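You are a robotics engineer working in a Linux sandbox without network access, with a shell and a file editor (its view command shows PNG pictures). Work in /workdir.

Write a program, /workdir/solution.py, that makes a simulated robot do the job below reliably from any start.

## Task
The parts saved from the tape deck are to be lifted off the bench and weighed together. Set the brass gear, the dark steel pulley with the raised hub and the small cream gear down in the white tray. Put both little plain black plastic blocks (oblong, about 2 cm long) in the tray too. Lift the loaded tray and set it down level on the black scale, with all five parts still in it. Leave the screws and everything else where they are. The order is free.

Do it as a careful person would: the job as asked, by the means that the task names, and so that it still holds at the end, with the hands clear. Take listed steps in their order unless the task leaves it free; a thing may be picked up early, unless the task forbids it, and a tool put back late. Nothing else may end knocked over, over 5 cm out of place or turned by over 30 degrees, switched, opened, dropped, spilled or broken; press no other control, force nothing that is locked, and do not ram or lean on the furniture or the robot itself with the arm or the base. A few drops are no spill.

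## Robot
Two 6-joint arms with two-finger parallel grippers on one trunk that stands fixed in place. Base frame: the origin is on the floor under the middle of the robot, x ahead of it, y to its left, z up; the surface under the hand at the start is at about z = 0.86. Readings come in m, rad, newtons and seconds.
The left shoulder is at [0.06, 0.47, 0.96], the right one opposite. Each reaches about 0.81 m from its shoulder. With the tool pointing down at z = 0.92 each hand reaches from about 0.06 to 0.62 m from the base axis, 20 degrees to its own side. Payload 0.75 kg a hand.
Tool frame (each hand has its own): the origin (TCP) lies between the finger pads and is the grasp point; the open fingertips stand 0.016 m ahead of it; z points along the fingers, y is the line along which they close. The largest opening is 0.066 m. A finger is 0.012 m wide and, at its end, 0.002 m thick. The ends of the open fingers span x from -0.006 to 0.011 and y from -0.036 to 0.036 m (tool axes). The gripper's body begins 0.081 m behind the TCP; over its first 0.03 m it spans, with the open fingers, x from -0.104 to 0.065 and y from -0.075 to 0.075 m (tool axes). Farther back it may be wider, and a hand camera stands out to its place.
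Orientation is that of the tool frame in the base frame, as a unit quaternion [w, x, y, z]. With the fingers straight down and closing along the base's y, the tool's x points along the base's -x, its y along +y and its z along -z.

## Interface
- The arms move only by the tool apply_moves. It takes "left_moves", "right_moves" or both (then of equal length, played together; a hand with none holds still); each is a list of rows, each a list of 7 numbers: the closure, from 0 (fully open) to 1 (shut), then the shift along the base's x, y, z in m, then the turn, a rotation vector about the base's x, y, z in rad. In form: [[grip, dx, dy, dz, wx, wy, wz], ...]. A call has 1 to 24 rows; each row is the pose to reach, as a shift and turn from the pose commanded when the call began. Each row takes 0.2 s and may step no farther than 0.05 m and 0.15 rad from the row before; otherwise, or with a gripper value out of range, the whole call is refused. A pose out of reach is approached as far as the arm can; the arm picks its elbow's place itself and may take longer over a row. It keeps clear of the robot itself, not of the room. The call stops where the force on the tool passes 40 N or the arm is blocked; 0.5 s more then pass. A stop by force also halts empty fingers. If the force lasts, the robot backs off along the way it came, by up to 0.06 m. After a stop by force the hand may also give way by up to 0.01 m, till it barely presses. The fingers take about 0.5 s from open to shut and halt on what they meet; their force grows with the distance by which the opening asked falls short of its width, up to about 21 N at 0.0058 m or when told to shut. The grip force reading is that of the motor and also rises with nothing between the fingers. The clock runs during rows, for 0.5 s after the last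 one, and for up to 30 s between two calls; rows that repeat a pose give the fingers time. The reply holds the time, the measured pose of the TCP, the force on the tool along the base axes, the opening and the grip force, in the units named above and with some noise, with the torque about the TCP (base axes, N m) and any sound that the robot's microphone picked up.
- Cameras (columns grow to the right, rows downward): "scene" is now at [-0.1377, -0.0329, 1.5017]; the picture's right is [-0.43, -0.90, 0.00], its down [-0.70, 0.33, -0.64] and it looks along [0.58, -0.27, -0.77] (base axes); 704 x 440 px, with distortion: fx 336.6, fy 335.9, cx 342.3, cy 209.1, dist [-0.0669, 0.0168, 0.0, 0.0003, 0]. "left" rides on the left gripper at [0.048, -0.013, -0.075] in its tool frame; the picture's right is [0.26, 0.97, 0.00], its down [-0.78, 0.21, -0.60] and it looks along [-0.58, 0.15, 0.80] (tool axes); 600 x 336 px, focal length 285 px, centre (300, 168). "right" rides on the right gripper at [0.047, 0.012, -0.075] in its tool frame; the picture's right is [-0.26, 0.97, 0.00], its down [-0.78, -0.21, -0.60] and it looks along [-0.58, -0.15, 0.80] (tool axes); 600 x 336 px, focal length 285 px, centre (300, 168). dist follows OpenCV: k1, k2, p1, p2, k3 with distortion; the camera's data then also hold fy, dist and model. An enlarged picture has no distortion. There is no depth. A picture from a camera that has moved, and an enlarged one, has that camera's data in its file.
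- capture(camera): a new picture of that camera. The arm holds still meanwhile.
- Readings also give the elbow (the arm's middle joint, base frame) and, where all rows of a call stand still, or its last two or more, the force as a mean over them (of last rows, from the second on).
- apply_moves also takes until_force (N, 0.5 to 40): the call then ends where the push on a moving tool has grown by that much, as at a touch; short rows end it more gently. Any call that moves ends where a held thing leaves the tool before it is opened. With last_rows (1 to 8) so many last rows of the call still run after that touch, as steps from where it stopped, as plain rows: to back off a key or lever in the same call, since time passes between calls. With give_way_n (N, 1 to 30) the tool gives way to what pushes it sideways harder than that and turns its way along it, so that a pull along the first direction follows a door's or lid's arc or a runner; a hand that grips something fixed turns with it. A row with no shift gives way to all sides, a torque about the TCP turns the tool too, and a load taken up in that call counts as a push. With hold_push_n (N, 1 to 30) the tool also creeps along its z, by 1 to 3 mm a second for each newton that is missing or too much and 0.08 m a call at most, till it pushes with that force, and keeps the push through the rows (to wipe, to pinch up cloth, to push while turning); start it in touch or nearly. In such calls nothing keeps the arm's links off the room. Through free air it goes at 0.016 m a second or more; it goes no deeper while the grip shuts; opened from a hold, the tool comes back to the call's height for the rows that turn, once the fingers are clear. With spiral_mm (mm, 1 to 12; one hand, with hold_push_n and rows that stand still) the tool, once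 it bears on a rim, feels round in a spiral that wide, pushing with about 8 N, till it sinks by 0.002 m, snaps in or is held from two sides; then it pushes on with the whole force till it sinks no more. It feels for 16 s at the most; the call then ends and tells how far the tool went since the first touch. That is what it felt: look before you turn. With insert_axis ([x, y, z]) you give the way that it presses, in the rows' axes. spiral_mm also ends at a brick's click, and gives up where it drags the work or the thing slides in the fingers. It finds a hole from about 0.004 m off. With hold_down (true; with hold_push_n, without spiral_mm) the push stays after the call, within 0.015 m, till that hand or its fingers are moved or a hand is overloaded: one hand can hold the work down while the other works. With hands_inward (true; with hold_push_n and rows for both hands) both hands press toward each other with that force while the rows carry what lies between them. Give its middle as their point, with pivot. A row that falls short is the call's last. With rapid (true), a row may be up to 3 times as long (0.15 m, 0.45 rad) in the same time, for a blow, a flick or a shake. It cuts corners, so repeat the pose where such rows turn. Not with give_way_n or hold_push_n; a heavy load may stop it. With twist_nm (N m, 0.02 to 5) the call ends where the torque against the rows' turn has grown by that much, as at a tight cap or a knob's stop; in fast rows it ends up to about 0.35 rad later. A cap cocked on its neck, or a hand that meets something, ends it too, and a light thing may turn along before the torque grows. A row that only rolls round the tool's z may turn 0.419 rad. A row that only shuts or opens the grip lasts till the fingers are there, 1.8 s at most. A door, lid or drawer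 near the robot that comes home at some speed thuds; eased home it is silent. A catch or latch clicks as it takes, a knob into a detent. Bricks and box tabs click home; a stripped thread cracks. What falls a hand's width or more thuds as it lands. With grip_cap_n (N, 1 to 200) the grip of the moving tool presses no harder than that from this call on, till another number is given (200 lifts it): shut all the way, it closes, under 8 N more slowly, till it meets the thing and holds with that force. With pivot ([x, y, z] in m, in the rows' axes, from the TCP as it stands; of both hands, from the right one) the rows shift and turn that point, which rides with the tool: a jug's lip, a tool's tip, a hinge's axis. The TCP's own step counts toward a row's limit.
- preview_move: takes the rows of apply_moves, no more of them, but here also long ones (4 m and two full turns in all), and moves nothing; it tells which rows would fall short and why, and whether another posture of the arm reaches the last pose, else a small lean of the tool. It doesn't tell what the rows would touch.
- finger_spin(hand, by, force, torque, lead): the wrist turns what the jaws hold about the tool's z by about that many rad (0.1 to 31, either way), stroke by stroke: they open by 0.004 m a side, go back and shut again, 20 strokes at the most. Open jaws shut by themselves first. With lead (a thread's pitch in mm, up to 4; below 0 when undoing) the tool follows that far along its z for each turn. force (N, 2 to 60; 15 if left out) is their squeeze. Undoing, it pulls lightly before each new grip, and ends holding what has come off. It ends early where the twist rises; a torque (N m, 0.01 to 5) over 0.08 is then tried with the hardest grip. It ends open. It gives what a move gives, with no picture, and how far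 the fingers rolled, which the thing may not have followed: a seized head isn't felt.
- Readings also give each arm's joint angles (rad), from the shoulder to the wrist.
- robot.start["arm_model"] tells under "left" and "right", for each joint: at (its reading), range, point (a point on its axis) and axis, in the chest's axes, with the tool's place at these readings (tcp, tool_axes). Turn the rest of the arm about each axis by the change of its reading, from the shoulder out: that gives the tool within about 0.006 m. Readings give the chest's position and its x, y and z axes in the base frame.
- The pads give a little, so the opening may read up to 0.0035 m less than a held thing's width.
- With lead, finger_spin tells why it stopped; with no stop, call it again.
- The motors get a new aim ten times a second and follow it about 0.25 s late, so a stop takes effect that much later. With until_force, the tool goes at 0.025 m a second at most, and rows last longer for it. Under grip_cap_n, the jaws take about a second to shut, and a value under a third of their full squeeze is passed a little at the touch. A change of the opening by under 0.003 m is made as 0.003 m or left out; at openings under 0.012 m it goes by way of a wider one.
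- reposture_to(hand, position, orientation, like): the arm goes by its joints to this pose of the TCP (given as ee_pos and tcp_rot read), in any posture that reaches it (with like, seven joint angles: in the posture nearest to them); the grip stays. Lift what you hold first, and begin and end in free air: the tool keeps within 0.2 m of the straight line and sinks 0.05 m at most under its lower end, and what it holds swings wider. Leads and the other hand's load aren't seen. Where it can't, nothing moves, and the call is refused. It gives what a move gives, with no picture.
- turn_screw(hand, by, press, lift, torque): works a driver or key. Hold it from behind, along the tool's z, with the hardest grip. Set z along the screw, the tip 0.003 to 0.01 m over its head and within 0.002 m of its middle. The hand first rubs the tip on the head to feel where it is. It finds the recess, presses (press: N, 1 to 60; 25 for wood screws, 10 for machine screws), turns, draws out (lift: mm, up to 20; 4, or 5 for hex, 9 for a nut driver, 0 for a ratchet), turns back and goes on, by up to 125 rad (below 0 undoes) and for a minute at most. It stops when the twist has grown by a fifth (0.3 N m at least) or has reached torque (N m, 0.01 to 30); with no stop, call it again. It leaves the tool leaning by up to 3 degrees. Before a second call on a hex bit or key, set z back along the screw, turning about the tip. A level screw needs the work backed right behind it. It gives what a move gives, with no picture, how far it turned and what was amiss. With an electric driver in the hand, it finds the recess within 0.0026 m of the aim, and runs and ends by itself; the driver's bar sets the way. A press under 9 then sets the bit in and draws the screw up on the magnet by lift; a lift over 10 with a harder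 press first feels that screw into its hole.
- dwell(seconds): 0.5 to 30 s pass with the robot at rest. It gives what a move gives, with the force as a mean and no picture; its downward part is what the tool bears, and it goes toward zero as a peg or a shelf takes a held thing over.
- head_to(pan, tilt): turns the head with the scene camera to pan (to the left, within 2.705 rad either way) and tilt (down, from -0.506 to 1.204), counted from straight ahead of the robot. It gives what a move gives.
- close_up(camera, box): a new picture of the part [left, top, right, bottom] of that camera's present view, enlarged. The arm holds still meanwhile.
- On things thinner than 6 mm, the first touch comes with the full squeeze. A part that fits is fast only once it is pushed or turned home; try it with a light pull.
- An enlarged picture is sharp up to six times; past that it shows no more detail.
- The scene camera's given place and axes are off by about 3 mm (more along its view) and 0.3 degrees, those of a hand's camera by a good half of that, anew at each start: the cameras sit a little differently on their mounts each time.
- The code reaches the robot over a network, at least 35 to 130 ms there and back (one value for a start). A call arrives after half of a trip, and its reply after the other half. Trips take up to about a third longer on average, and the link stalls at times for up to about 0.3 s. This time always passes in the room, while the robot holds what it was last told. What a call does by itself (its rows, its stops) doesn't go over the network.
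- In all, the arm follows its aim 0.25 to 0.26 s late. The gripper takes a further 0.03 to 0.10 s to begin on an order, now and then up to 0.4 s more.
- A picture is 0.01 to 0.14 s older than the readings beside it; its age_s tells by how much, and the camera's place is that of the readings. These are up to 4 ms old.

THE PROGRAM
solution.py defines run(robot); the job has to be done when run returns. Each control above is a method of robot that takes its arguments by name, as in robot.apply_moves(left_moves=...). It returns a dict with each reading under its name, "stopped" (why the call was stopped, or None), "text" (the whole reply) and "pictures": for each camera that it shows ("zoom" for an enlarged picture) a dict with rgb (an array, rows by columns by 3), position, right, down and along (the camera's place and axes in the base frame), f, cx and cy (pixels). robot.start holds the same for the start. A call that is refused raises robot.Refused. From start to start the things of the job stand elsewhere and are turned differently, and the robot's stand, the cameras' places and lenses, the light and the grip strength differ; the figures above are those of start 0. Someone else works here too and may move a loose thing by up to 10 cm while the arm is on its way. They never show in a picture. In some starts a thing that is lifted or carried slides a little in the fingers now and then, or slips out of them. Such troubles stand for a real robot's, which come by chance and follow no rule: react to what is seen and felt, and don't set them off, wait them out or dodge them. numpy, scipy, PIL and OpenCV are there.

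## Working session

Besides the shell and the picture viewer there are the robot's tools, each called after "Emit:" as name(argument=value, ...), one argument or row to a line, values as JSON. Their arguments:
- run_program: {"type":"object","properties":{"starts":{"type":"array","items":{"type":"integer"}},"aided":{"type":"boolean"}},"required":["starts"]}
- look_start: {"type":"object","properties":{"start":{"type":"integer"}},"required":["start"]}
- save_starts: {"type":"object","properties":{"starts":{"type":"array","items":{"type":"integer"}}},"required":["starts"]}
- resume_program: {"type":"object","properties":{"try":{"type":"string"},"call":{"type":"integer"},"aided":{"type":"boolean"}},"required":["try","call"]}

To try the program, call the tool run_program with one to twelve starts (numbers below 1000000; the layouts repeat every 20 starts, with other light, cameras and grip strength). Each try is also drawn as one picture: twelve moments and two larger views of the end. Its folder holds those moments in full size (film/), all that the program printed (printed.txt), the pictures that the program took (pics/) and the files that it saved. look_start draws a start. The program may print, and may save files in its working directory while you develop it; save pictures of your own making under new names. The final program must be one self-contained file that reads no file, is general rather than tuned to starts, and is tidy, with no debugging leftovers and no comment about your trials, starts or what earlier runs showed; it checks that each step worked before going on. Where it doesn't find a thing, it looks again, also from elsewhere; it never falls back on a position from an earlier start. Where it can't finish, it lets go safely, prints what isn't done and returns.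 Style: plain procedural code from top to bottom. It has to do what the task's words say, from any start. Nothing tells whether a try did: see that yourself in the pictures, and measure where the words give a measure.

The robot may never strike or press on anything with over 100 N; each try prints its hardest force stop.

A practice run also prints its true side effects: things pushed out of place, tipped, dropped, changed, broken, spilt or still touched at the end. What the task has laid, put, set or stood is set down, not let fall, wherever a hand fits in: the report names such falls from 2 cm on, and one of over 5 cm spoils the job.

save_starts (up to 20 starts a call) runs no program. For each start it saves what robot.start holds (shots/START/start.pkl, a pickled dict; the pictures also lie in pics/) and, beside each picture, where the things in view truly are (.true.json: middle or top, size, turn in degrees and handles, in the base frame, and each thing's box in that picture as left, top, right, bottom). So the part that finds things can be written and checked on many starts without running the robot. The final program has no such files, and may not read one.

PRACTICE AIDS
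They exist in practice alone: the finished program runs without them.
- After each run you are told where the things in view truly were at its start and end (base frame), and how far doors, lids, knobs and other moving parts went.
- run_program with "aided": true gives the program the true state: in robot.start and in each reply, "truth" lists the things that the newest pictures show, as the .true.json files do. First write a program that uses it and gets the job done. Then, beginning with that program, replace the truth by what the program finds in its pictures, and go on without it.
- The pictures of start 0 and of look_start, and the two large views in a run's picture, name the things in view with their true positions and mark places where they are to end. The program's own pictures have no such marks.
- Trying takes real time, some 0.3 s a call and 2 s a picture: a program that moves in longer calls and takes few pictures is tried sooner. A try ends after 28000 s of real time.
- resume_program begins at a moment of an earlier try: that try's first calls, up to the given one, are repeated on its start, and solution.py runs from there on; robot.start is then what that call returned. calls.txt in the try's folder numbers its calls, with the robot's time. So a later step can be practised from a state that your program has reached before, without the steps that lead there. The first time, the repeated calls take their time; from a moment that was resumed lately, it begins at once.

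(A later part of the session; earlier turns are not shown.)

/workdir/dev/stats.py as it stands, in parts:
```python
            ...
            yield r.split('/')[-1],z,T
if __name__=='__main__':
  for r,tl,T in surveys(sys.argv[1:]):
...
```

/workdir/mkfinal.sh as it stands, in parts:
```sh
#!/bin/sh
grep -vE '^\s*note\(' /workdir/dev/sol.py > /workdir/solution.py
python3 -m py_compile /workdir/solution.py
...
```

Emit:
run_program(
  starts=[500,501,502,503,504,505,506,507,508,509],
)

```text
start 500: the program ran to its end; ended at 365 s after 331 calls; force stops 0; side effects: none; picture: runs/020_start500/film.png
truly, at the start (base frame, m): brass gear middle [0.381, 0.067, 0.866], turned -95.0 degrees; drip tray top [0.272, -0.016, 0.863], turned 80.0 degrees; drive pulley middle [0.297, 0.238, 0.867], turned -94.0 degrees; nylon pinion middle [0.445, 0.074, 0.866], turned -12.0 degrees; catch block middle [0.633, -0.152, 0.864], turned 29.0 degrees; drip tray middle [0.272, -0.016, 0.868], turned 80.0 degrees; catch block middle [0.482, -0.095, 0.864], turned -100.0 degrees; parts scale middle [0.324, -0.436, 0.869], turned 177.0 degrees; parts scale tare button middle [0.274, -0.347, 0.879], slid to -0.0 (shut 0.0, open 0.002); wire basket middle [0.38, 0.3, 0.894], turned -90.0 degrees; stripped tape transport middle [0.515, 0.0, 0.868], turned -87.0 degrees; sponge middle [0.51, 0.28, 0.876]; 4.5 x 6 mm washer screw middle [0.547, -0.167, 0.866], turned -127.0 degrees; 3.5 x 8 mm mushroom head screw middle [0.549, -0.203, 0.863], turned -58.0 degrees; universal joint middle [0.556, -0.191, 0.867], turned 86.0 degrees; 3.5 x 4 mm flange screw middle [0.548, -0.153, 0.864], turned -90.0 degrees
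truly, at the end (base frame, m): brass gear middle [0.301, -0.442, 0.888], turned 138.0 degrees; drip tray top [0.331, -0.455, 0.881], turned -4.0 degrees; drive pulley middle [0.37, -0.444, 0.889], turned 105.0 degrees; nylon pinion middle [0.359, -0.486, 0.888], turned -38.0 degrees; catch block middle [0.283, -0.489, 0.886], turned -105.0 degrees; drip tray middle [0.331, -0.455, 0.886], turned -4.0 degrees; catch block middle [0.328, -0.47, 0.886], turned -131.0 degrees; parts scale middle [0.324, -0.436, 0.869], turned 176.0 degrees; parts scale tare button middle [0.274, -0.347, 0.879], slid to -0.0 (shut 0.0, open 0.002); jug of deionised water middle [0.34, 0.72, 0.994], turned 0.0 degrees; bath start key middle [0.498, 0.465, 0.901], slid to -0.0 (shut 0.0, open 0.002); wire basket middle [0.38, 0.3, 0.894], turned -90.0 degrees; bath timer middle [0.492, 0.56, 0.895], turned to 0.0 degrees (shut -45.0, open 45.0); bath lid middle [0.568, 0.51, 0.992], turned to -0.0 degrees (shut 0.0, open 100.0); felt oil applicator middle [0.28, -0.76, 0.886], turned -90.0 degrees; input selector middle [0.525, -0.62, 0.891], turned to -55.0 degrees (shut -55.0, open 55.0)
truly, parts that move: parts scale tare button slides from 0 (shut) to 2 (open) mm: -0 at the start, -0 to -0 on the way, -0 at the end; bath start key slides from 0 (shut) to 2 (open) mm: -0 at the start, -0 to -0 on the way, -0 at the end; bath timer turns from -45 (shut) to 45 (open) degrees: 0 at the start, 0 to 0 on the way, 0 at the end; bath lid turns from 0 (shut) to 100 (open) degrees: -0 at the start, -0 to -0 on the way, -0 at the end; input selector turns from -55 (shut) to 55 (open) degrees: -55 at the start, -55 to -55 on the way, -55 at the end; joint yoke turns from -40 (shut) to 40 (open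) degrees: 2.2 at the start, 2.2 to 2.2 on the way, 2.2 at the end; inner nylon roller turns from 0 (shut) to 360 (open) degrees: -0 at the start, -0 to -0 on the way, -0 at the end
The tray stands on the scale with all five parts in it.

start 501: the program ran to its end; ended at 341 s after 319 calls; force stops 0; side effects: none; picture: runs/020_start501/film.png
truly, at the start (base frame, m): brass gear middle [0.31, 0.111, 0.866], turned -105.0 degrees; drip tray top [0.315, -0.078, 0.863], turned 64.0 degrees; drive pulley middle [0.331, 0.198, 0.867], turned -48.0 degrees; nylon pinion middle [0.414, 0.158, 0.866], turned -29.0 degrees; catch block middle [0.605, -0.127, 0.864], turned 126.0 degrees; drip tray middle [0.315, -0.078, 0.868], turned 64.0 degrees; catch block middle [0.423, 0.073, 0.864], turned 33.0 degrees; parts scale middle [0.302, -0.329, 0.869], turned 159.0 degrees; parts scale tare button middle [0.282, -0.229, 0.879], slid to -0.0 (shut 0.0, open 0.002); push rivet middle [0.524, -0.144, 0.863], turned -37.0 degrees; 3 x 10 mm flange screw middle [0.535, -0.173, 0.863], turned 41.0 degrees; thin panel nut middle [0.539, -0.148, 0.861], turned -72.0 degrees; 3.5 x 8 mm mushroom head screw middle [0.549, -0.153, 0.863], turned -58.0 degrees; 4.5 x 6 mm washer screw middle [0.547, -0.117, 0.866], turned -127.0 degrees; universal joint middle [0.556, -0.141, 0.867], turned 86.0 degrees; 3.5 x 4 mm flange screw middle [0.548, -0.103, 0.864], turned -90.0 degrees
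truly, at the end (base frame, m): brass gear middle [0.26, -0.343, 0.888], turned 159.0 degrees; drip tray top [0.3, -0.347, 0.881], turned -22.0 degrees; drive pulley middle [0.331, -0.345, 0.889], turned -152.0 degrees; nylon pinion middle [0.322, -0.383, 0.888], turned -93.0 degrees; catch block middle [0.287, -0.299, 0.886], turned 145.0 degrees; drip tray middle [0.3, -0.347, 0.886], turned -22.0 degrees; catch block middle [0.252, -0.292, 0.886], turned -179.0 degrees; parts scale middle [0.302, -0.329, 0.869], turned 159.0 degrees; wire basket middle [0.38, 0.35, 0.894], turned -90.0 degrees; felt oil applicator middle [0.28, -0.71, 0.886], turned -90.0 degrees; bath start key middle [0.498, 0.515, 0.901], slid to -0.0 (shut 0.0, open 0.002); jug of deionised water middle [0.34, 0.77, 0.994], turned 0.0 degrees; bath timer middle [0.492, 0.61, 0.895], turned to 0.0 degrees (shut -45.0, open 45.0); bath lid middle [0.568, 0.56, 0.992], turned to -0.0 degrees (shut 0.0, open 100.0); input selector middle [0.525, -0.57, 0.891], turned to -55.0 degrees (shut -55.0, open 55.0); parts scale tare button middle [0.282, -0.229, 0.879], slid to -0.0 (shut 0.0, open 0.002)
truly, parts that move: parts scale tare button slides from 0 (shut) to 2 (open) mm: -0 at the start, -0 to -0 on the way, -0 at the end; bath start key slides from 0 (shut) to 2 (open) mm: -0 at the start, -0 to -0 on the way, -0 at the end; input selector turns from -55 (shut) to 55 (open) degrees: -55 at the start, -55 to -55 on the way, -55 at the end; volume knob turns from -135 (shut) to 135 (open) degrees: -135 at the start, -135 to -135 on the way, -135 at the end; bath timer turns from -45 (shut) to 45 (open) degrees: 0 at the start, 0 to 0 on the way, 0 at the end; bath lid turns from 0 (shut) to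 100 (open) degrees: -0 at the start, -0 to -0 on the way, -0 at the end; joint yoke turns from -40 (shut) to 40 (open) degrees: 2.2 at the start, 2.2 to 2.2 on the way, 2.2 at the end; inner nylon roller turns from 0 (shut) to 360 (open) degrees: -0 at the start, -0 to -0 on the way, -0 at the end
The tray stands on the scale with all five parts in it.

start 502: the program ran to its end; ended at 461 s after 407 calls; force stops 0; side effects: none; picture: runs/020_start502/film.png
truly, at the start (base frame, m): brass gear middle [0.227, 0.067, 0.866], turned 97.0 degrees; drip tray top [0.275, -0.103, 0.863], turned -178.0 degrees; drive pulley middle [0.313, 0.233, 0.867], turned -157.0 degrees; nylon pinion middle [0.43, 0.105, 0.866], turned 25.0 degrees; catch block middle [0.476, -0.164, 0.864], turned 37.0 degrees; drip tray middle [0.275, -0.103, 0.868], turned -178.0 degrees; catch block middle [0.407, -0.064, 0.864], turned 48.0 degrees; parts scale middle [0.288, -0.329, 0.869], turned -26.0 degrees; 3 x 10 mm flange screw middle [0.535, -0.173, 0.863], turned 41.0 degrees; parts scale tare button middle [0.301, -0.43, 0.879], slid to -0.0 (shut 0.0, open 0.002); thin panel nut middle [0.539, -0.148, 0.861], turned -72.0 degrees; 3.5 x 8 mm mushroom head screw middle [0.549, -0.153, 0.863], turned -58.0 degrees; universal joint middle [0.556, -0.141, 0.867], turned 86.0 degrees; screw dish middle [0.535, -0.37, 0.881], turned -90.0 degrees; joint yoke middle [0.569, -0.147, 0.867], turned to 2.2 degrees (shut -40.0, open 40.0); roller bracket middle [0.594, -0.178, 0.865], turned -90.0 degrees
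truly, at the end (base frame, m): brass gear middle [0.26, -0.309, 0.888], turned -3.0 degrees; drip tray top [0.296, -0.321, 0.881], turned 153.0 degrees; drive pulley middle [0.324, -0.322, 0.889], turned 136.0 degrees; nylon pinion middle [0.324, -0.37, 0.888], turned 10.0 degrees; catch block middle [0.271, -0.266, 0.891], turned -35.0 degrees; drip tray middle [0.296, -0.321, 0.886], turned 153.0 degrees; catch block middle [0.276, -0.271, 0.886], turned -33.0 degrees; parts scale middle [0.288, -0.329, 0.869], turned -26.0 degrees; parts scale tare button middle [0.301, -0.43, 0.879], slid to -0.0 (shut 0.0, open 0.002); wire basket middle [0.38, 0.35, 0.894], turned -90.0 degrees; bath start key middle [0.498, 0.515, 0.901], slid to -0.0 (shut 0.0, open 0.002); felt oil applicator middle [0.28, -0.71, 0.886], turned -90.0 degrees; bath timer middle [0.492, 0.61, 0.895], turned to 0.0 degrees (shut -45.0, open 45.0); bath lid middle [0.568, 0.56, 0.992], turned to -0.0 degrees (shut 0.0, open 100.0); input selector middle [0.525, -0.57, 0.891], turned to -55.0 degrees (shut -55.0, open 55.0); sponge middle [0.51, 0.33, 0.876]
truly, parts that move: parts scale tare button slides from 0 (shut) to 2 (open) mm: -0 at the start, -0 to -0 on the way, -0 at the end; joint yoke turns from -40 (shut) to 40 (open) degrees: 2.2 at the start, 2.2 to 2.2 on the way, 2.2 at the end; bath lid turns from 0 (shut) to 100 (open) degrees: -0 at the start, -0 to -0 on the way, -0 at the end; input selector turns from -55 (shut) to 55 (open) degrees: -55 at the start, -55 to -55 on the way, -55 at the end; volume knob turns from -135 (shut) to 135 (open) degrees: -135 at the start, -135 to -135 on the way, -135 at the end; bath start key slides from 0 (shut) to 2 (open) mm: -0 at the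 start, -0 to -0 on the way, -0 at the end; bath timer turns from -45 (shut) to 45 (open) degrees: 0 at the start, 0 to 0 on the way, 0 at the end
Not done: a block is not seen in the tray

start 503: the program ran to its end; ended at 417 s after 371 calls; force stops 0; side effects: none; picture: runs/020_start503/film.png
truly, at the start (base frame, m): brass gear middle [0.225, 0.084, 0.866], turned 123.0 degrees; drip tray top [0.285, -0.058, 0.863], turned -19.0 degrees; drive pulley middle [0.331, 0.113, 0.867], turned 126.0 degrees; nylon pinion middle [0.409, 0.097, 0.866], turned -120.0 degrees; catch block middle [0.445, -0.055, 0.864], turned 106.0 degrees; drip tray middle [0.285, -0.058, 0.868], turned -19.0 degrees; catch block middle [0.413, 0.177, 0.864], turned 161.0 degrees; parts scale middle [0.294, -0.288, 0.869], turned -75.0 degrees; stripped tape transport middle [0.515, 0.1, 0.868], turned -87.0 degrees; wire basket middle [0.38, 0.4, 0.894], turned -90.0 degrees; parts scale tare button middle [0.225, -0.363, 0.879], slid to -0.0 (shut 0.0, open 0.002); channel bracket middle [0.559, 0.019, 0.864], turned -81.0 degrees; sponge middle [0.51, 0.38, 0.876]; 4.5 x 6 mm washer screw middle [0.547, -0.067, 0.866], turned -127.0 degrees; universal joint middle [0.556, -0.091, 0.867], turned 86.0 degrees; 5 x 6 mm washer screw middle [0.553, -0.058, 0.865], turned -167.0 degrees
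truly, at the end (base frame, m): brass gear middle [0.335, -0.332, 0.888], turned 90.0 degrees; drip tray top [0.311, -0.293, 0.881], turned -76.0 degrees; drive pulley middle [0.27, -0.249, 0.894], turned -32.0 degrees; nylon pinion middle [0.312, -0.281, 0.888], turned 162.0 degrees; catch block middle [0.327, -0.242, 0.886], turned 139.0 degrees; drip tray middle [0.311, -0.293, 0.886], turned -76.0 degrees; catch block middle [0.292, -0.25, 0.887], turned -157.0 degrees; parts scale middle [0.294, -0.288, 0.869], turned -75.0 degrees; parts scale tare button middle [0.225, -0.363, 0.879], slid to -0.0 (shut 0.0, open 0.002); felt oil applicator middle [0.28, -0.66, 0.886], turned -90.0 degrees; wire basket middle [0.38, 0.4, 0.894], turned -90.0 degrees; bath start key middle [0.498, 0.565, 0.901], slid to -0.0 (shut 0.0, open 0.002); flat screwdriver middle [0.475, -0.63, 0.875], turned -87.0 degrees; tin of oiled felt middle [0.38, -0.705, 0.866], turned -90.0 degrees; input selector middle [0.525, -0.52, 0.891], turned to -55.0 degrees (shut -55.0, open 55.0); volume knob middle [0.525, -0.585, 0.891], turned to -135.0 degrees (shut -135.0, open 135.0)
truly, parts that move: parts scale tare button slides from 0 (shut) to 2 (open) mm: -0 at the start, -0 to -0 on the way, -0 at the end; bath start key slides from 0 (shut) to 2 (open) mm: -0 at the start, -0 to -0 on the way, -0 at the end; bath lid turns from 0 (shut) to 100 (open) degrees: -0 at the start, -0 to -0 on the way, -0 at the end; bath timer turns from -45 (shut) to 45 (open) degrees: 0 at the start, 0 to 0 on the way, 0 at the end; input selector turns from -55 (shut) to 55 (open) degrees: -55 at the start, -55 to -55 on the way, -55 at the end; volume knob turns from -135 (shut) to 135 (open) degrees: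 -135 at the start, -135 to -135 on the way, -135 at the end; joint yoke turns from -40 (shut) to 40 (open) degrees: 2.2 at the start, 2.2 to 2.2 on the way, 2.2 at the end
The tray stands on the scale with all five parts in it.

start 504: the program ran to its end; ended at 310 s after 307 calls; force stops 0; side effects: none; picture: runs/020_start504/film.png
truly, at the start (base frame, m): brass gear middle [0.358, 0.17, 0.866], turned 148.0 degrees; drip tray top [0.265, -0.084, 0.863], turned -80.0 degrees; drive pulley middle [0.274, 0.163, 0.867], turned -151.0 degrees; nylon pinion middle [0.4, 0.229, 0.866], turned 155.0 degrees; catch block middle [0.476, -0.083, 0.864], turned 91.0 degrees; drip tray middle [0.265, -0.084, 0.868], turned -80.0 degrees; catch block middle [0.399, -0.125, 0.864], turned 47.0 degrees; parts scale middle [0.306, -0.395, 0.869], turned 65.0 degrees; parts scale tare button middle [0.407, -0.382, 0.879], slid to -0.0 (shut 0.0, open 0.002); 3 x 10 mm flange screw middle [0.535, -0.173, 0.863], turned 41.0 degrees; push rivet middle [0.524, -0.144, 0.863], turned -37.0 degrees; 3 x 8 mm flange screw middle [0.524, -0.132, 0.863], turned 158.0 degrees; thin panel nut middle [0.539, -0.148, 0.861], turned -72.0 degrees; 3.5 x 8 mm mushroom head screw middle [0.549, -0.153, 0.863], turned -58.0 degrees; universal joint middle [0.556, -0.141, 0.867], turned 86.0 degrees; 4.5 x 6 mm washer screw middle [0.547, -0.117, 0.866], turned -127.0 degrees
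truly, at the end (base frame, m): brass gear middle [0.284, -0.43, 0.888], turned 75.0 degrees; drip tray top [0.293, -0.387, 0.881], turned -114.0 degrees; drive pulley middle [0.303, -0.346, 0.889], turned 125.0 degrees; nylon pinion middle [0.292, -0.391, 0.888], turned 57.0 degrees; catch block middle [0.242, -0.412, 0.886], turned 64.0 degrees; drip tray middle [0.293, -0.387, 0.886], turned -114.0 degrees; catch block middle [0.343, -0.372, 0.886], turned -122.0 degrees; parts scale middle [0.306, -0.395, 0.869], turned 65.0 degrees; wire basket middle [0.38, 0.35, 0.894], turned -90.0 degrees; parts scale tare button middle [0.407, -0.382, 0.879], slid to -0.0 (shut 0.0, open 0.002); felt oil applicator middle [0.28, -0.71, 0.886], turned -90.0 degrees; bath start key middle [0.498, 0.515, 0.901], slid to -0.0 (shut 0.0, open 0.002); jug of deionised water middle [0.34, 0.77, 0.994], turned 0.0 degrees; bath timer middle [0.492, 0.61, 0.895], turned to 0.0 degrees (shut -45.0, open 45.0); input selector middle [0.525, -0.57, 0.891], turned to -55.0 degrees (shut -55.0, open 55.0); bath lid middle [0.568, 0.56, 0.992], turned to -0.0 degrees (shut 0.0, open 100.0)
truly, parts that move: parts scale tare button slides from 0 (shut) to 2 (open) mm: -0 at the start, -0 to -0 on the way, -0 at the end; bath start key slides from 0 (shut) to 2 (open) mm: -0 at the start, -0 to -0 on the way, -0 at the end; bath lid turns from 0 (shut) to 100 (open) degrees: -0 at the start, -0 to -0 on the way, -0 at the end; input selector turns from -55 (shut) to 55 (open) degrees: -55 at the start, -55 to -55 on the way, -55 at the end; volume knob turns from -135 (shut) to 135 (open) degrees: -135 at the start, -135 to -135 on the way, -135 at the end; bath timer turns from -45 (shut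) to 45 (open) degrees: 0 at the start, 0 to 0 on the way, 0 at the end
The tray stands on the scale with all five parts in it.

start 505: the program ran to its end; ended at 306 s after 302 calls; force stops 0; side effects: none; picture: runs/020_start505/film.png
truly, at the start (base frame, m): brass gear middle [0.378, 0.143, 0.866], turned 30.0 degrees; drip tray top [0.281, -0.037, 0.863], turned -10.0 degrees; drive pulley middle [0.373, 0.208, 0.867], turned 149.0 degrees; nylon pinion middle [0.44, 0.137, 0.866], turned 139.0 degrees; catch block middle [0.639, -0.166, 0.864], turned -63.0 degrees; drip tray middle [0.281, -0.037, 0.868], turned -10.0 degrees; catch block middle [0.405, -0.008, 0.864], turned 151.0 degrees; parts scale middle [0.332, -0.32, 0.869], turned 2.0 degrees; 3 x 10 mm flange screw middle [0.535, -0.173, 0.863], turned 41.0 degrees; thin panel nut middle [0.539, -0.148, 0.861], turned -72.0 degrees; 4.5 x 6 mm washer screw middle [0.547, -0.117, 0.866], turned -127.0 degrees; universal joint middle [0.556, -0.141, 0.867], turned 86.0 degrees; 3.5 x 4 mm flange screw middle [0.548, -0.103, 0.864], turned -90.0 degrees; 5 x 6 mm washer screw middle [0.553, -0.108, 0.865], turned -167.0 degrees; joint yoke middle [0.569, -0.147, 0.867], turned to 2.2 degrees (shut -40.0, open 40.0); thin panel nut middle [0.568, -0.114, 0.861], turned -46.0 degrees
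truly, at the end (base frame, m): brass gear middle [0.34, -0.297, 0.888], turned -30.0 degrees; drip tray top [0.324, -0.314, 0.881], turned 2.0 degrees; drive pulley middle [0.277, -0.325, 0.889], turned 165.0 degrees; nylon pinion middle [0.349, -0.342, 0.888], turned 121.0 degrees; catch block middle [0.385, -0.343, 0.886], turned -83.0 degrees; drip tray middle [0.324, -0.314, 0.886], turned 2.0 degrees; catch block middle [0.283, -0.287, 0.886], turned -102.0 degrees; parts scale middle [0.332, -0.32, 0.869], turned 2.0 degrees; parts scale tare button middle [0.39, -0.404, 0.879], slid to -0.0 (shut 0.0, open 0.002); wire basket middle [0.38, 0.35, 0.894], turned -90.0 degrees; felt oil applicator middle [0.28, -0.71, 0.886], turned -90.0 degrees; bath start key middle [0.498, 0.515, 0.901], slid to -0.0 (shut 0.0, open 0.002); jug of deionised water middle [0.34, 0.77, 0.994], turned 0.0 degrees; bath timer middle [0.492, 0.61, 0.895], turned to 0.0 degrees (shut -45.0, open 45.0); bath lid middle [0.568, 0.56, 0.992], turned to -0.0 degrees (shut 0.0, open 100.0); input selector middle [0.525, -0.57, 0.891], turned to -55.0 degrees (shut -55.0, open 55.0)
truly, parts that move: joint yoke turns from -40 (shut) to 40 (open) degrees: 2.2 at the start, 2.2 to 2.2 on the way, 2.2 at the end; bath start key slides from 0 (shut) to 2 (open) mm: -0 at the start, -0 to -0 on the way, -0 at the end; parts scale tare button slides from 0 (shut) to 2 (open) mm: -0 at the start, -0 to -0 on the way, -0 at the end; bath timer turns from -45 (shut) to 45 (open) degrees: 0 at the start, 0 to 0 on the way, 0 at the end; bath lid turns from 0 (shut) to 100 (open) degrees: -0 at the start, -0 to -0 on the way, -0 at the end; input selector turns from -55 (shut) to 55 (open) degrees: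 -55 at the start, -55 to -55 on the way, -55 at the end; volume knob turns from -135 (shut) to 135 (open) degrees: -135 at the start, -135 to -135 on the way, -135 at the end; test key slides from 0 (shut) to 2 (open) mm: -0 at the start, -0 to -0 on the way, -0 at the end
The tray stands on the scale with all five parts in it.

start 506: the program ran to its end; ended at 316 s after 305 calls; force stops 0; side effects: none; picture: runs/020_start506/film.png
truly, at the start (base frame, m): brass gear middle [0.396, 0.167, 0.866], turned 137.0 degrees; drip tray top [0.264, -0.047, 0.863], turned -180.0 degrees; drive pulley middle [0.266, 0.251, 0.867], turned -122.0 degrees; nylon pinion middle [0.338, 0.234, 0.866], turned 106.0 degrees; catch block middle [0.608, -0.111, 0.864], turned 17.0 degrees; drip tray middle [0.264, -0.047, 0.868], turned -180.0 degrees; catch block middle [0.419, -0.149, 0.864], turned -54.0 degrees; parts scale middle [0.273, -0.405, 0.869], turned -177.0 degrees; wire basket middle [0.38, 0.35, 0.894], turned -90.0 degrees; stripped tape transport middle [0.515, 0.05, 0.868], turned -87.0 degrees; parts scale tare button middle [0.213, -0.322, 0.879], slid to -0.0 (shut 0.0, open 0.002); sponge middle [0.51, 0.33, 0.876]; 4.5 x 6 mm washer screw middle [0.547, -0.117, 0.866], turned -127.0 degrees; 5 x 6 mm washer screw middle [0.553, -0.108, 0.865], turned -167.0 degrees; universal joint middle [0.556, -0.141, 0.867], turned 86.0 degrees; channel bracket middle [0.559, -0.031, 0.864], turned -81.0 degrees
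truly, at the end (base frame, m): brass gear middle [0.229, -0.427, 0.888], turned 150.0 degrees; drip tray top [0.269, -0.415, 0.881], turned -176.0 degrees; drive pulley middle [0.296, -0.402, 0.889], turned -135.0 degrees; nylon pinion middle [0.323, -0.441, 0.888], turned 72.0 degrees; catch block middle [0.33, -0.386, 0.886], turned 28.0 degrees; drip tray middle [0.269, -0.415, 0.886], turned -176.0 degrees; catch block middle [0.231, -0.379, 0.886], turned 0.0 degrees; parts scale middle [0.273, -0.405, 0.869], turned -177.0 degrees; wire basket middle [0.38, 0.35, 0.894], turned -90.0 degrees; parts scale tare button middle [0.213, -0.322, 0.879], slid to -0.0 (shut 0.0, open 0.002); felt oil applicator middle [0.28, -0.71, 0.886], turned -90.0 degrees; bath start key middle [0.498, 0.515, 0.901], slid to -0.0 (shut 0.0, open 0.002); jug of deionised water middle [0.34, 0.77, 0.994], turned 0.0 degrees; bath timer middle [0.492, 0.61, 0.895], turned to 0.0 degrees (shut -45.0, open 45.0); bath lid middle [0.568, 0.56, 0.992], turned to -0.0 degrees (shut 0.0, open 100.0); input selector middle [0.525, -0.57, 0.891], turned to -55.0 degrees (shut -55.0, open 55.0)
truly, parts that move: parts scale tare button slides from 0 (shut) to 2 (open) mm: -0 at the start, -0 to -0 on the way, -0 at the end; bath start key slides from 0 (shut) to 2 (open) mm: -0 at the start, -0 to -0 on the way, -0 at the end; bath timer turns from -45 (shut) to 45 (open) degrees: 0 at the start, 0 to 0 on the way, 0 at the end; bath lid turns from 0 (shut) to 100 (open) degrees: -0 at the start, -0 to -0 on the way, -0 at the end; input selector turns from -55 (shut) to 55 (open) degrees: -55 at the start, -55 to -55 on the way, -55 at the end; volume knob turns from -135 (shut) to 135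 (open) degrees: -135 at the start, -135 to -135 on the way, -135 at the end; joint yoke turns from -40 (shut) to 40 (open) degrees: 2.2 at the start, 2.2 to 2.2 on the way, 2.2 at the end; outer nylon roller turns from 0 (shut) to 360 (open) degrees: -0 at the start, -0 to -0 on the way, -0 at the end
The tray stands on the scale with all five parts in it.

start 507: the program ran to its end; ended at 370 s after 349 calls; force stops 0; side effects: none; picture: runs/020_start507/film.png
truly, at the start (base frame, m): brass gear middle [0.261, 0.229, 0.866], turned 52.0 degrees; drip tray top [0.279, -0.071, 0.863], turned 151.0 degrees; drive pulley middle [0.337, 0.224, 0.867], turned -36.0 degrees; nylon pinion middle [0.427, -0.011, 0.866], turned 171.0 degrees; catch block middle [0.458, -0.136, 0.864], turned 102.0 degrees; drip tray middle [0.279, -0.071, 0.868], turned 151.0 degrees; catch block middle [0.419, 0.05, 0.864], turned 141.0 degrees; parts scale middle [0.29, -0.352, 0.869], turned 15.0 degrees; wire basket middle [0.38, 0.35, 0.894], turned -90.0 degrees; 2.5 x 6 mm flange screw middle [0.522, -0.078, 0.864], turned -89.0 degrees; 3 x 10 mm flange screw middle [0.535, -0.173, 0.863], turned 41.0 degrees; thin panel nut middle [0.539, -0.148, 0.861], turned -72.0 degrees; stripped tape transport middle [0.515, 0.05, 0.868], turned -87.0 degrees; 4.5 x 6 mm washer screw middle [0.547, -0.117, 0.866], turned -127.0 degrees; universal joint middle [0.556, -0.141, 0.867], turned 86.0 degrees; 3.5 x 4 mm flange screw middle [0.548, -0.103, 0.864], turned -90.0 degrees
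truly, at the end (base frame, m): brass gear middle [0.311, -0.332, 0.888], turned 69.0 degrees; drip tray top [0.281, -0.337, 0.881], turned -165.0 degrees; drive pulley middle [0.251, -0.373, 0.889], turned -16.0 degrees; nylon pinion middle [0.249, -0.321, 0.888], turned -157.0 degrees; catch block middle [0.293, -0.374, 0.886], turned 137.0 degrees; drip tray middle [0.281, -0.337, 0.886], turned -165.0 degrees; catch block middle [0.345, -0.364, 0.886], turned 98.0 degrees; parts scale middle [0.29, -0.352, 0.869], turned 15.0 degrees; parts scale tare button middle [0.365, -0.421, 0.879], slid to -0.0 (shut 0.0, open 0.002); wire basket middle [0.38, 0.35, 0.894], turned -90.0 degrees; felt oil applicator middle [0.28, -0.71, 0.886], turned -90.0 degrees; bath start key middle [0.498, 0.515, 0.901], slid to -0.0 (shut 0.0, open 0.002); jug of deionised water middle [0.34, 0.77, 0.994], turned 0.0 degrees; bath timer middle [0.492, 0.61, 0.895], turned to 0.0 degrees (shut -45.0, open 45.0); bath lid middle [0.568, 0.56, 0.992], turned to -0.0 degrees (shut 0.0, open 100.0); input selector middle [0.525, -0.57, 0.891], turned to -55.0 degrees (shut -55.0, open 55.0)
truly, parts that move: parts scale tare button slides from 0 (shut) to 2 (open) mm: -0 at the start, -0 to -0 on the way, -0 at the end; bath start key slides from 0 (shut) to 2 (open) mm: -0 at the start, -0 to -0 on the way, -0 at the end; bath timer turns from -45 (shut) to 45 (open) degrees: 0 at the start, 0 to 0 on the way, 0 at the end; bath lid turns from 0 (shut) to 100 (open) degrees: -0 at the start, -0 to -0 on the way, -0 at the end; input selector turns from -55 (shut) to 55 (open) degrees: -55 at the start, -55 to -55 on the way, -55 at the end; volume knob turns from -135 (shut) to 135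 (open) degrees: -135 at the start, -135 to -135 on the way, -135 at the end
The tray stands on the scale with all five parts in it.

start 508: the program ran to its end; ended at 387 s after 372 calls; force stops 0; side effects: none; picture: runs/020_start508/film.png
truly, at the start (base frame, m): brass gear middle [0.308, 0.187, 0.866], turned -22.0 degrees; drip tray top [0.346, -0.161, 0.863], turned -172.0 degrees; drive pulley middle [0.364, 0.035, 0.867], turned 130.0 degrees; nylon pinion middle [0.387, 0.142, 0.866], turned -65.0 degrees; catch block middle [0.608, -0.157, 0.864], turned -36.0 degrees; drip tray middle [0.346, -0.161, 0.868], turned -172.0 degrees; catch block middle [0.309, -0.034, 0.864], turned 127.0 degrees; parts scale middle [0.306, -0.425, 0.869], turned 69.0 degrees; 3.5 x 10 mm tapping screw middle [0.517, -0.129, 0.862], turned 167.0 degrees; 4.5 x 6 mm washer screw middle [0.547, -0.167, 0.866], turned -127.0 degrees; parts scale tare button middle [0.406, -0.405, 0.879], slid to -0.0 (shut 0.0, open 0.002); wire basket middle [0.38, 0.3, 0.894], turned -90.0 degrees; universal joint middle [0.556, -0.191, 0.867], turned 86.0 degrees; 5 x 6 mm washer screw middle [0.553, -0.158, 0.865], turned -167.0 degrees; stripped tape transport middle [0.515, 0.0, 0.868], turned -87.0 degrees; joint yoke middle [0.569, -0.197, 0.867], turned to 2.2 degrees (shut -40.0, open 40.0)
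truly, at the end (base frame, m): brass gear middle [0.275, -0.454, 0.888], turned -18.0 degrees; drip tray top [0.288, -0.414, 0.881], turned -112.0 degrees; drive pulley middle [0.304, -0.376, 0.889], turned 174.0 degrees; nylon pinion middle [0.311, -0.42, 0.888], turned -77.0 degrees; catch block middle [0.248, -0.428, 0.886], turned 51.0 degrees; drip tray middle [0.288, -0.414, 0.886], turned -112.0 degrees; catch block middle [0.347, -0.383, 0.886], turned -109.0 degrees; parts scale middle [0.306, -0.425, 0.869], turned 69.0 degrees; parts scale tare button middle [0.406, -0.405, 0.879], slid to -0.0 (shut 0.0, open 0.002); jug of deionised water middle [0.34, 0.72, 0.994], turned 0.0 degrees; bath start key middle [0.498, 0.465, 0.901], slid to -0.0 (shut 0.0, open 0.002); wire basket middle [0.38, 0.3, 0.894], turned -90.0 degrees; bath timer middle [0.492, 0.56, 0.895], turned to 0.0 degrees (shut -45.0, open 45.0); bath lid middle [0.568, 0.51, 0.992], turned to -0.0 degrees (shut 0.0, open 100.0); felt oil applicator middle [0.28, -0.76, 0.886], turned -90.0 degrees; input selector middle [0.525, -0.62, 0.891], turned to -55.0 degrees (shut -55.0, open 55.0)
truly, parts that move: parts scale tare button slides from 0 (shut) to 2 (open) mm: -0 at the start, -0 to -0 on the way, -0 at the end; joint yoke turns from -40 (shut) to 40 (open) degrees: 2.2 at the start, 2.2 to 2.2 on the way, 2.2 at the end; bath start key slides from 0 (shut) to 2 (open) mm: -0 at the start, -0 to -0 on the way, -0 at the end; bath timer turns from -45 (shut) to 45 (open) degrees: 0 at the start, 0 to 0 on the way, 0 at the end; bath lid turns from 0 (shut) to 100 (open) degrees: -0 at the start, -0 to -0 on the way, -0 at the end; input selector turns from -55 (shut) to 55 (open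) degrees: -55 at the start, -55 to -55 on the way, -55 at the end; inner nylon roller turns from 0 (shut) to 360 (open) degrees: -0 at the start, -0 to -0 on the way, -0 at the end
The tray stands on the scale with all five parts in it.

start 509: the program ran to its end; ended at 358 s after 335 calls; force stops 0; side effects: none; picture: runs/020_start509/film.png
truly, at the start (base frame, m): brass gear middle [0.381, 0.116, 0.866], turned -43.0 degrees; drip tray top [0.286, -0.104, 0.863], turned -66.0 degrees; drive pulley middle [0.233, 0.078, 0.867], turned -66.0 degrees; nylon pinion middle [0.495, 0.077, 0.866], turned 151.0 degrees; catch block middle [0.434, -0.104, 0.864], turned 108.0 degrees; drip tray middle [0.286, -0.104, 0.868], turned -66.0 degrees; catch block middle [0.471, -0.196, 0.864], turned -117.0 degrees; parts scale middle [0.317, -0.47, 0.869], turned -77.0 degrees; stripped tape transport middle [0.515, 0.0, 0.868], turned -87.0 degrees; 3 x 10 mm flange screw middle [0.535, -0.223, 0.863], turned 41.0 degrees; push rivet middle [0.524, -0.194, 0.863], turned -37.0 degrees; screw dish middle [0.535, -0.42, 0.881], turned -90.0 degrees; thin panel nut middle [0.539, -0.198, 0.861], turned -72.0 degrees; universal joint middle [0.556, -0.191, 0.867], turned 86.0 degrees; wire basket middle [0.38, 0.3, 0.894], turned -90.0 degrees; 4.5 x 6 mm washer screw middle [0.547, -0.167, 0.866], turned -127.0 degrees
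truly, at the end (base frame, m): brass gear middle [0.359, -0.511, 0.888], turned -71.0 degrees; drip tray top [0.329, -0.465, 0.881], turned -77.0 degrees; drive pulley middle [0.312, -0.425, 0.889], turned -80.0 degrees; nylon pinion middle [0.332, -0.478, 0.888], turned 177.0 degrees; catch block middle [0.317, -0.518, 0.886], turned 153.0 degrees; drip tray middle [0.329, -0.465, 0.886], turned -77.0 degrees; catch block middle [0.35, -0.428, 0.886], turned -80.0 degrees; parts scale middle [0.317, -0.47, 0.869], turned -77.0 degrees; parts scale tare button middle [0.245, -0.543, 0.879], slid to -0.0 (shut 0.0, open 0.002); jug of deionised water middle [0.34, 0.72, 0.994], turned 0.0 degrees; bath start key middle [0.498, 0.465, 0.901], slid to -0.0 (shut 0.0, open 0.002); bath timer middle [0.492, 0.56, 0.895], turned to 0.0 degrees (shut -45.0, open 45.0); wire basket middle [0.38, 0.3, 0.894], turned -90.0 degrees; bath lid middle [0.568, 0.51, 0.992], turned to -0.0 degrees (shut 0.0, open 100.0); felt oil applicator middle [0.28, -0.76, 0.886], turned -90.0 degrees; input selector middle [0.525, -0.62, 0.891], turned to -55.0 degrees (shut -55.0, open 55.0)
truly, parts that move: bath start key slides from 0 (shut) to 2 (open) mm: -0 at the start, -0 to -0 on the way, -0 at the end; bath lid turns from 0 (shut) to 100 (open) degrees: -0 at the start, -0 to -0 on the way, -0 at the end; parts scale tare button slides from 0 (shut) to 2 (open) mm: -0 at the start, -0 to -0 on the way, -0 at the end; input selector turns from -55 (shut) to 55 (open) degrees: -55 at the start, -55 to -55 on the way, -55 at the end; bath timer turns from -45 (shut) to 45 (open) degrees: 0 at the start, 0 to 0 on the way, 0 at the end; volume knob turns from -135 (shut) to 135 (open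) degrees: -135 at the start, -135 to -135 on the way, -135 at the end
The tray stands on the scale with all five parts in it.
```

View /workdir/runs/020_start502/film.png

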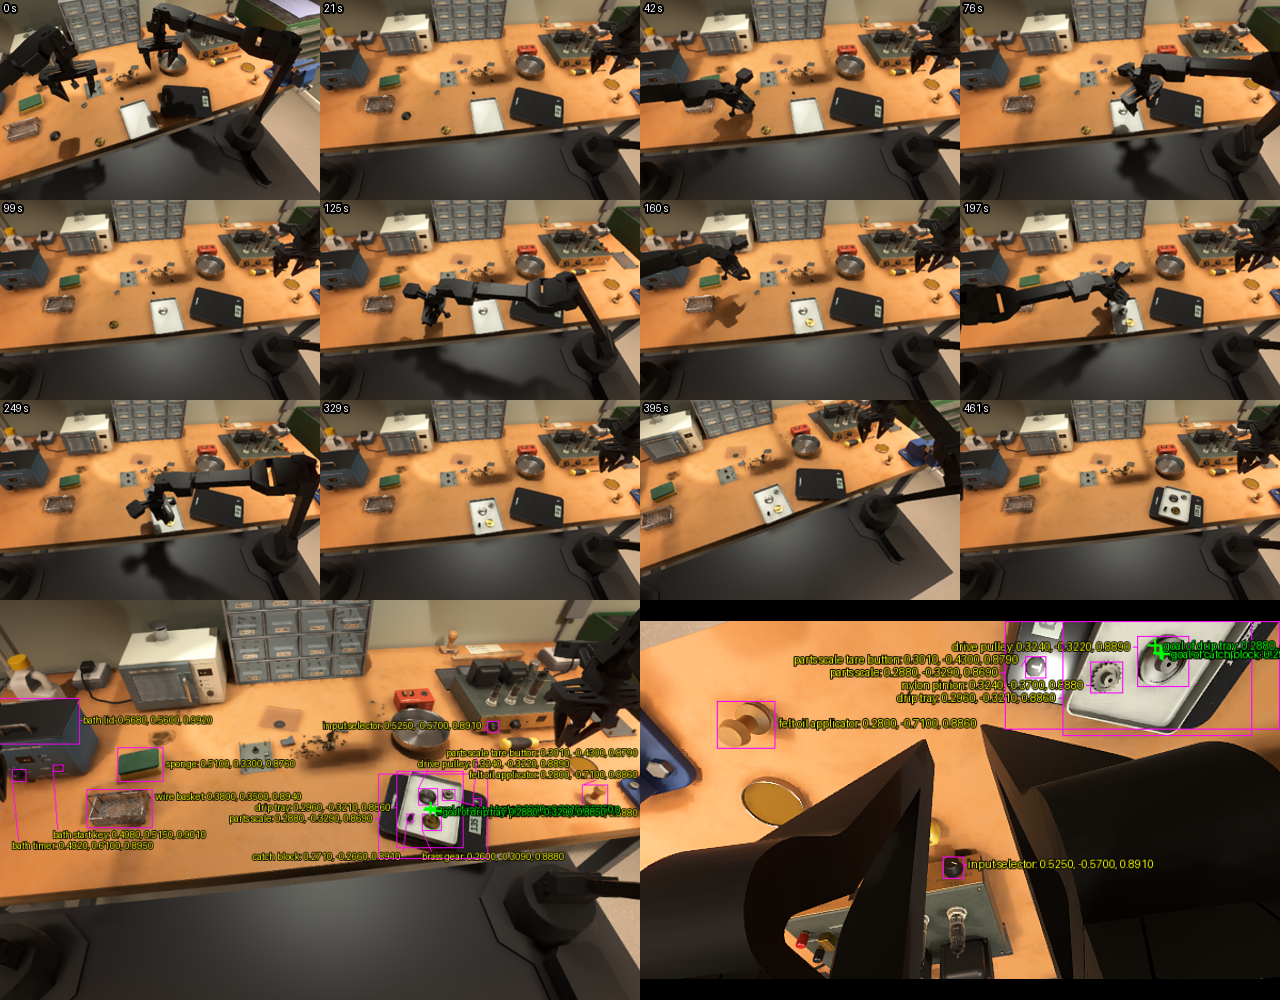

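```bash
cd /workdir; ls runs/020_start502 runs/020_start502/pics | head -30; ls runs/020_start502/pics | wc -l; head -30 runs/020_start502/calls.txt | cut -c1-200
```

```text
runs/020_start502:
calls.txt
film
film.png
pics
printed.txt
solution.py

runs/020_start502/pics:
000_left.json
000_left.png
000_right.json
000_right.png
000_scene.json
000_scene.png
005_scene.json
005_scene.png
006_zoom.json
006_zoom.png
007_zoom.json
007_zoom.png
008_zoom.json
008_zoom.png
009_zoom.json
009_zoom.png
010_zoom.json
010_zoom.png
011_zoom.json
011_zoom.png
012_zoom.json
278
1 2.8 s apply_moves
2 5.1 s apply_moves
3 6.4 s head_to
4 6.5 s capture
5 6.7 s close_up
6 6.8 s close_up
7 7.0 s close_up
8 7.2 s close_up
9 7.3 s close_up
10 7.5 s close_up
11 8.1 s close_up
12 8.7 s close_up
13 14.5 s apply_moves
14 14.7 s capture
15 16.7 s apply_moves
16 16.9 s capture
17 18.9 s apply_moves
18 21.0 s apply_moves
19 21.2 s close_up
20 23.9 s apply_moves
21 25.1 s apply_moves
22 26.4 s apply_moves
23 26.5 s capture
24 27.4 s apply_moves
25 28.5 s apply_moves
26 29.5 s apply_moves
27 30.6 s apply_moves
28 31.4 s apply_moves
29 32.3 s apply_moves
30 33.3 s apply_moves
```

```bash
cd /workdir; cat runs/020_start502/pics/012_zoom.json | head -c 700; echo; cat > dev/trayseq.py <<'E'
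"""tray close-ups of a clean run, with what find_loaded makes of them"""
import sys,json,glob,numpy as np,cv2
g={'note':lambda *a,**k:None}; exec(open('/workdir/dev/sol.py').read(),g); globals().update(g)
def load(run,n,name='zoom'):
    p='/workdir/runs/%s/pics/%03d_%s'%(run,n,name); j=json.load(open(p+'.json'))
    v={k:(np.array(x) if isinstance(x,list) else x) for k,x in j.items()}; v['rgb']=cv2.imread(p+'.png')[...,::-1].copy(); return v
def surveys(run):
    C=[l.split()[3] for l in open('/workdir/runs/%s/calls.txt'%run)]; out=[]; i=0
    while i<len(C):
        j=i
        while j<len(C) and C[j]=='close_up': j+=1
        if j-i>=6: out.append(list(range(i+1,j+1)))
        i=j+1
    return out
if __name__=='__main__':
    ims=[]
    for run in sys.argv[1:]:
        for s in surveys(run):
            v=load(run,s[-1]+1); h,w=v['rgb'].shape[:2]
            im=v['rgb'][h//2-150:h//2+150,w//2-200:w//2+200,::-1].copy(); cv2.putText(im,'%s %d'%(run[-3:],s[-1]),(4,18),0,0.6,(255,255,0),2); ims.append(im)
    while len(ims)%5: ims.append(0*ims[0])
    cv2.imwrite('/tmp/t.png',np.vstack([np.hstack(ims[i:i+5]) for i in range(0,len(ims),5)]))
E
python3 dev/trayseq.py 020_start502 020_start503
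```

```text
{"position": [-0.1308, -0.0091, 1.5017], "right": [-0.1192, -0.9929, 0.0], "down": [-0.764, 0.0917, -0.6387], "along": [0.6342, -0.0761, -0.7694], "f": 996.2, "cx": -1.9, "cy": 155.4, "age_s": 0.037}Traceback (most recent call last):
  File "/workdir/dev/trayseq.py", line 19, in <module>
    v=load(run,s[-1]+1); h,w=v['rgb'].shape[:2]
  File "/workdir/dev/trayseq.py", line 5, in load
    p='/workdir/runs/%s/pics/%03d_%s'%(run,n,name); j=json.load(open(p+'.json'))
                                                                ~~~~^^^^^^^^^^^
FileNotFoundError: [Errno 2] No such file or directory: '/workdir/runs/020_start502/pics/068_zoom.json'
```

```bash
cd /workdir; ls runs/020_start502/pics | grep png | tr '\n' ' ' | cut -c1-900; echo; awk '$4!="apply_moves"{printf "%s:%s ",$1,substr($4,1,3)}' runs/020_start502/calls.txt | cut -c1-700
```

```text
000_left.png 000_right.png 000_scene.png 005_scene.png 006_zoom.png 007_zoom.png 008_zoom.png 009_zoom.png 010_zoom.png 011_zoom.png 012_zoom.png 013_zoom.png 016_left.png 018_left.png 022_zoom.png 027_left.png 038_left.png 051_zoom.png 071_zoom.png 072_zoom.png 073_zoom.png 074_zoom.png 075_zoom.png 076_zoom.png 077_zoom.png 078_zoom.png 081_right.png 083_right.png 086_zoom.png 092_right.png 101_zoom.png 102_zoom.png 103_zoom.png 104_zoom.png 105_zoom.png 106_zoom.png 107_zoom.png 108_zoom.png 114_right.png 127_right.png 139_zoom.png 155_zoom.png 156_zoom.png 157_zoom.png 158_zoom.png 159_zoom.png 160_zoom.png 161_zoom.png 162_zoom.png 167_left.png 179_left.png 194_left.png 206_zoom.png 221_zoom.png 222_zoom.png 223_zoom.png 224_zoom.png 225_zoom.png 226_zoom.png 227_zoom.png 228_zoom.png 234_right.png 245_right.png 255_zoom.png 272_zoom.png 273_zoom.png 274_zoom.png 275_zoom.png 276_zo

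3:hea 4:cap 5:clo 6:clo 7:clo 8:clo 9:clo 10:clo 11:clo 12:clo 14:cap 16:cap 19:clo 23:cap 33:cap 43:clo 60:clo 61:clo 62:clo 63:clo 64:clo 65:clo 66:clo 67:clo 69:cap 71:cap 73:clo 78:cap 85:clo 86:clo 87:clo 88:clo 89:clo 90:clo 91:clo 92:clo 97:cap 108:cap 118:clo 132:clo 133:clo 134:clo 135:clo 136:clo 137:clo 138:clo 139:clo 143:cap 154:cap 168:cap 178:clo 192:clo 193:clo 194:clo 195:clo 196:clo 197:clo 198:clo 199:clo 204:cap 214:cap 223:clo 239:clo 240:clo 241:clo 242:clo 243:clo 244:clo 245:clo 246:clo 250:cap 260:cap 270:clo 287:clo 288:clo 289:clo 290:clo 291:clo 292:clo 293:clo 294:clo 295:hea 296:cap 297:clo 298:clo 299:clo 300:clo 301:clo 302:clo 303:clo 304:clo 306:cap 308:cap 
```

```bash
cd /workdir; python3 - <<'E'
s=open('dev/trayseq.py').read()
a=s.index('def surveys'); b=s.index("if __name__")
s=s[:a]+'''def surveys(run):
    N=sorted(int(f.split('/')[-1].split('_')[0]) for f in glob.glob('/workdir/runs/%s/pics/*_zoom.png'%run))
    return [list(c) for c in np.split(N,np.where(np.diff(N)>1)[0]+1) if len(c)>=6]
'''+s[b:]
s=s.replace('load(run,s[-1]+1)','load(run,s[-1])')
open('dev/trayseq.py','w').write(s)
E
python3 dev/trayseq.py 020_start502 020_start503
```

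```text
(no output)
```

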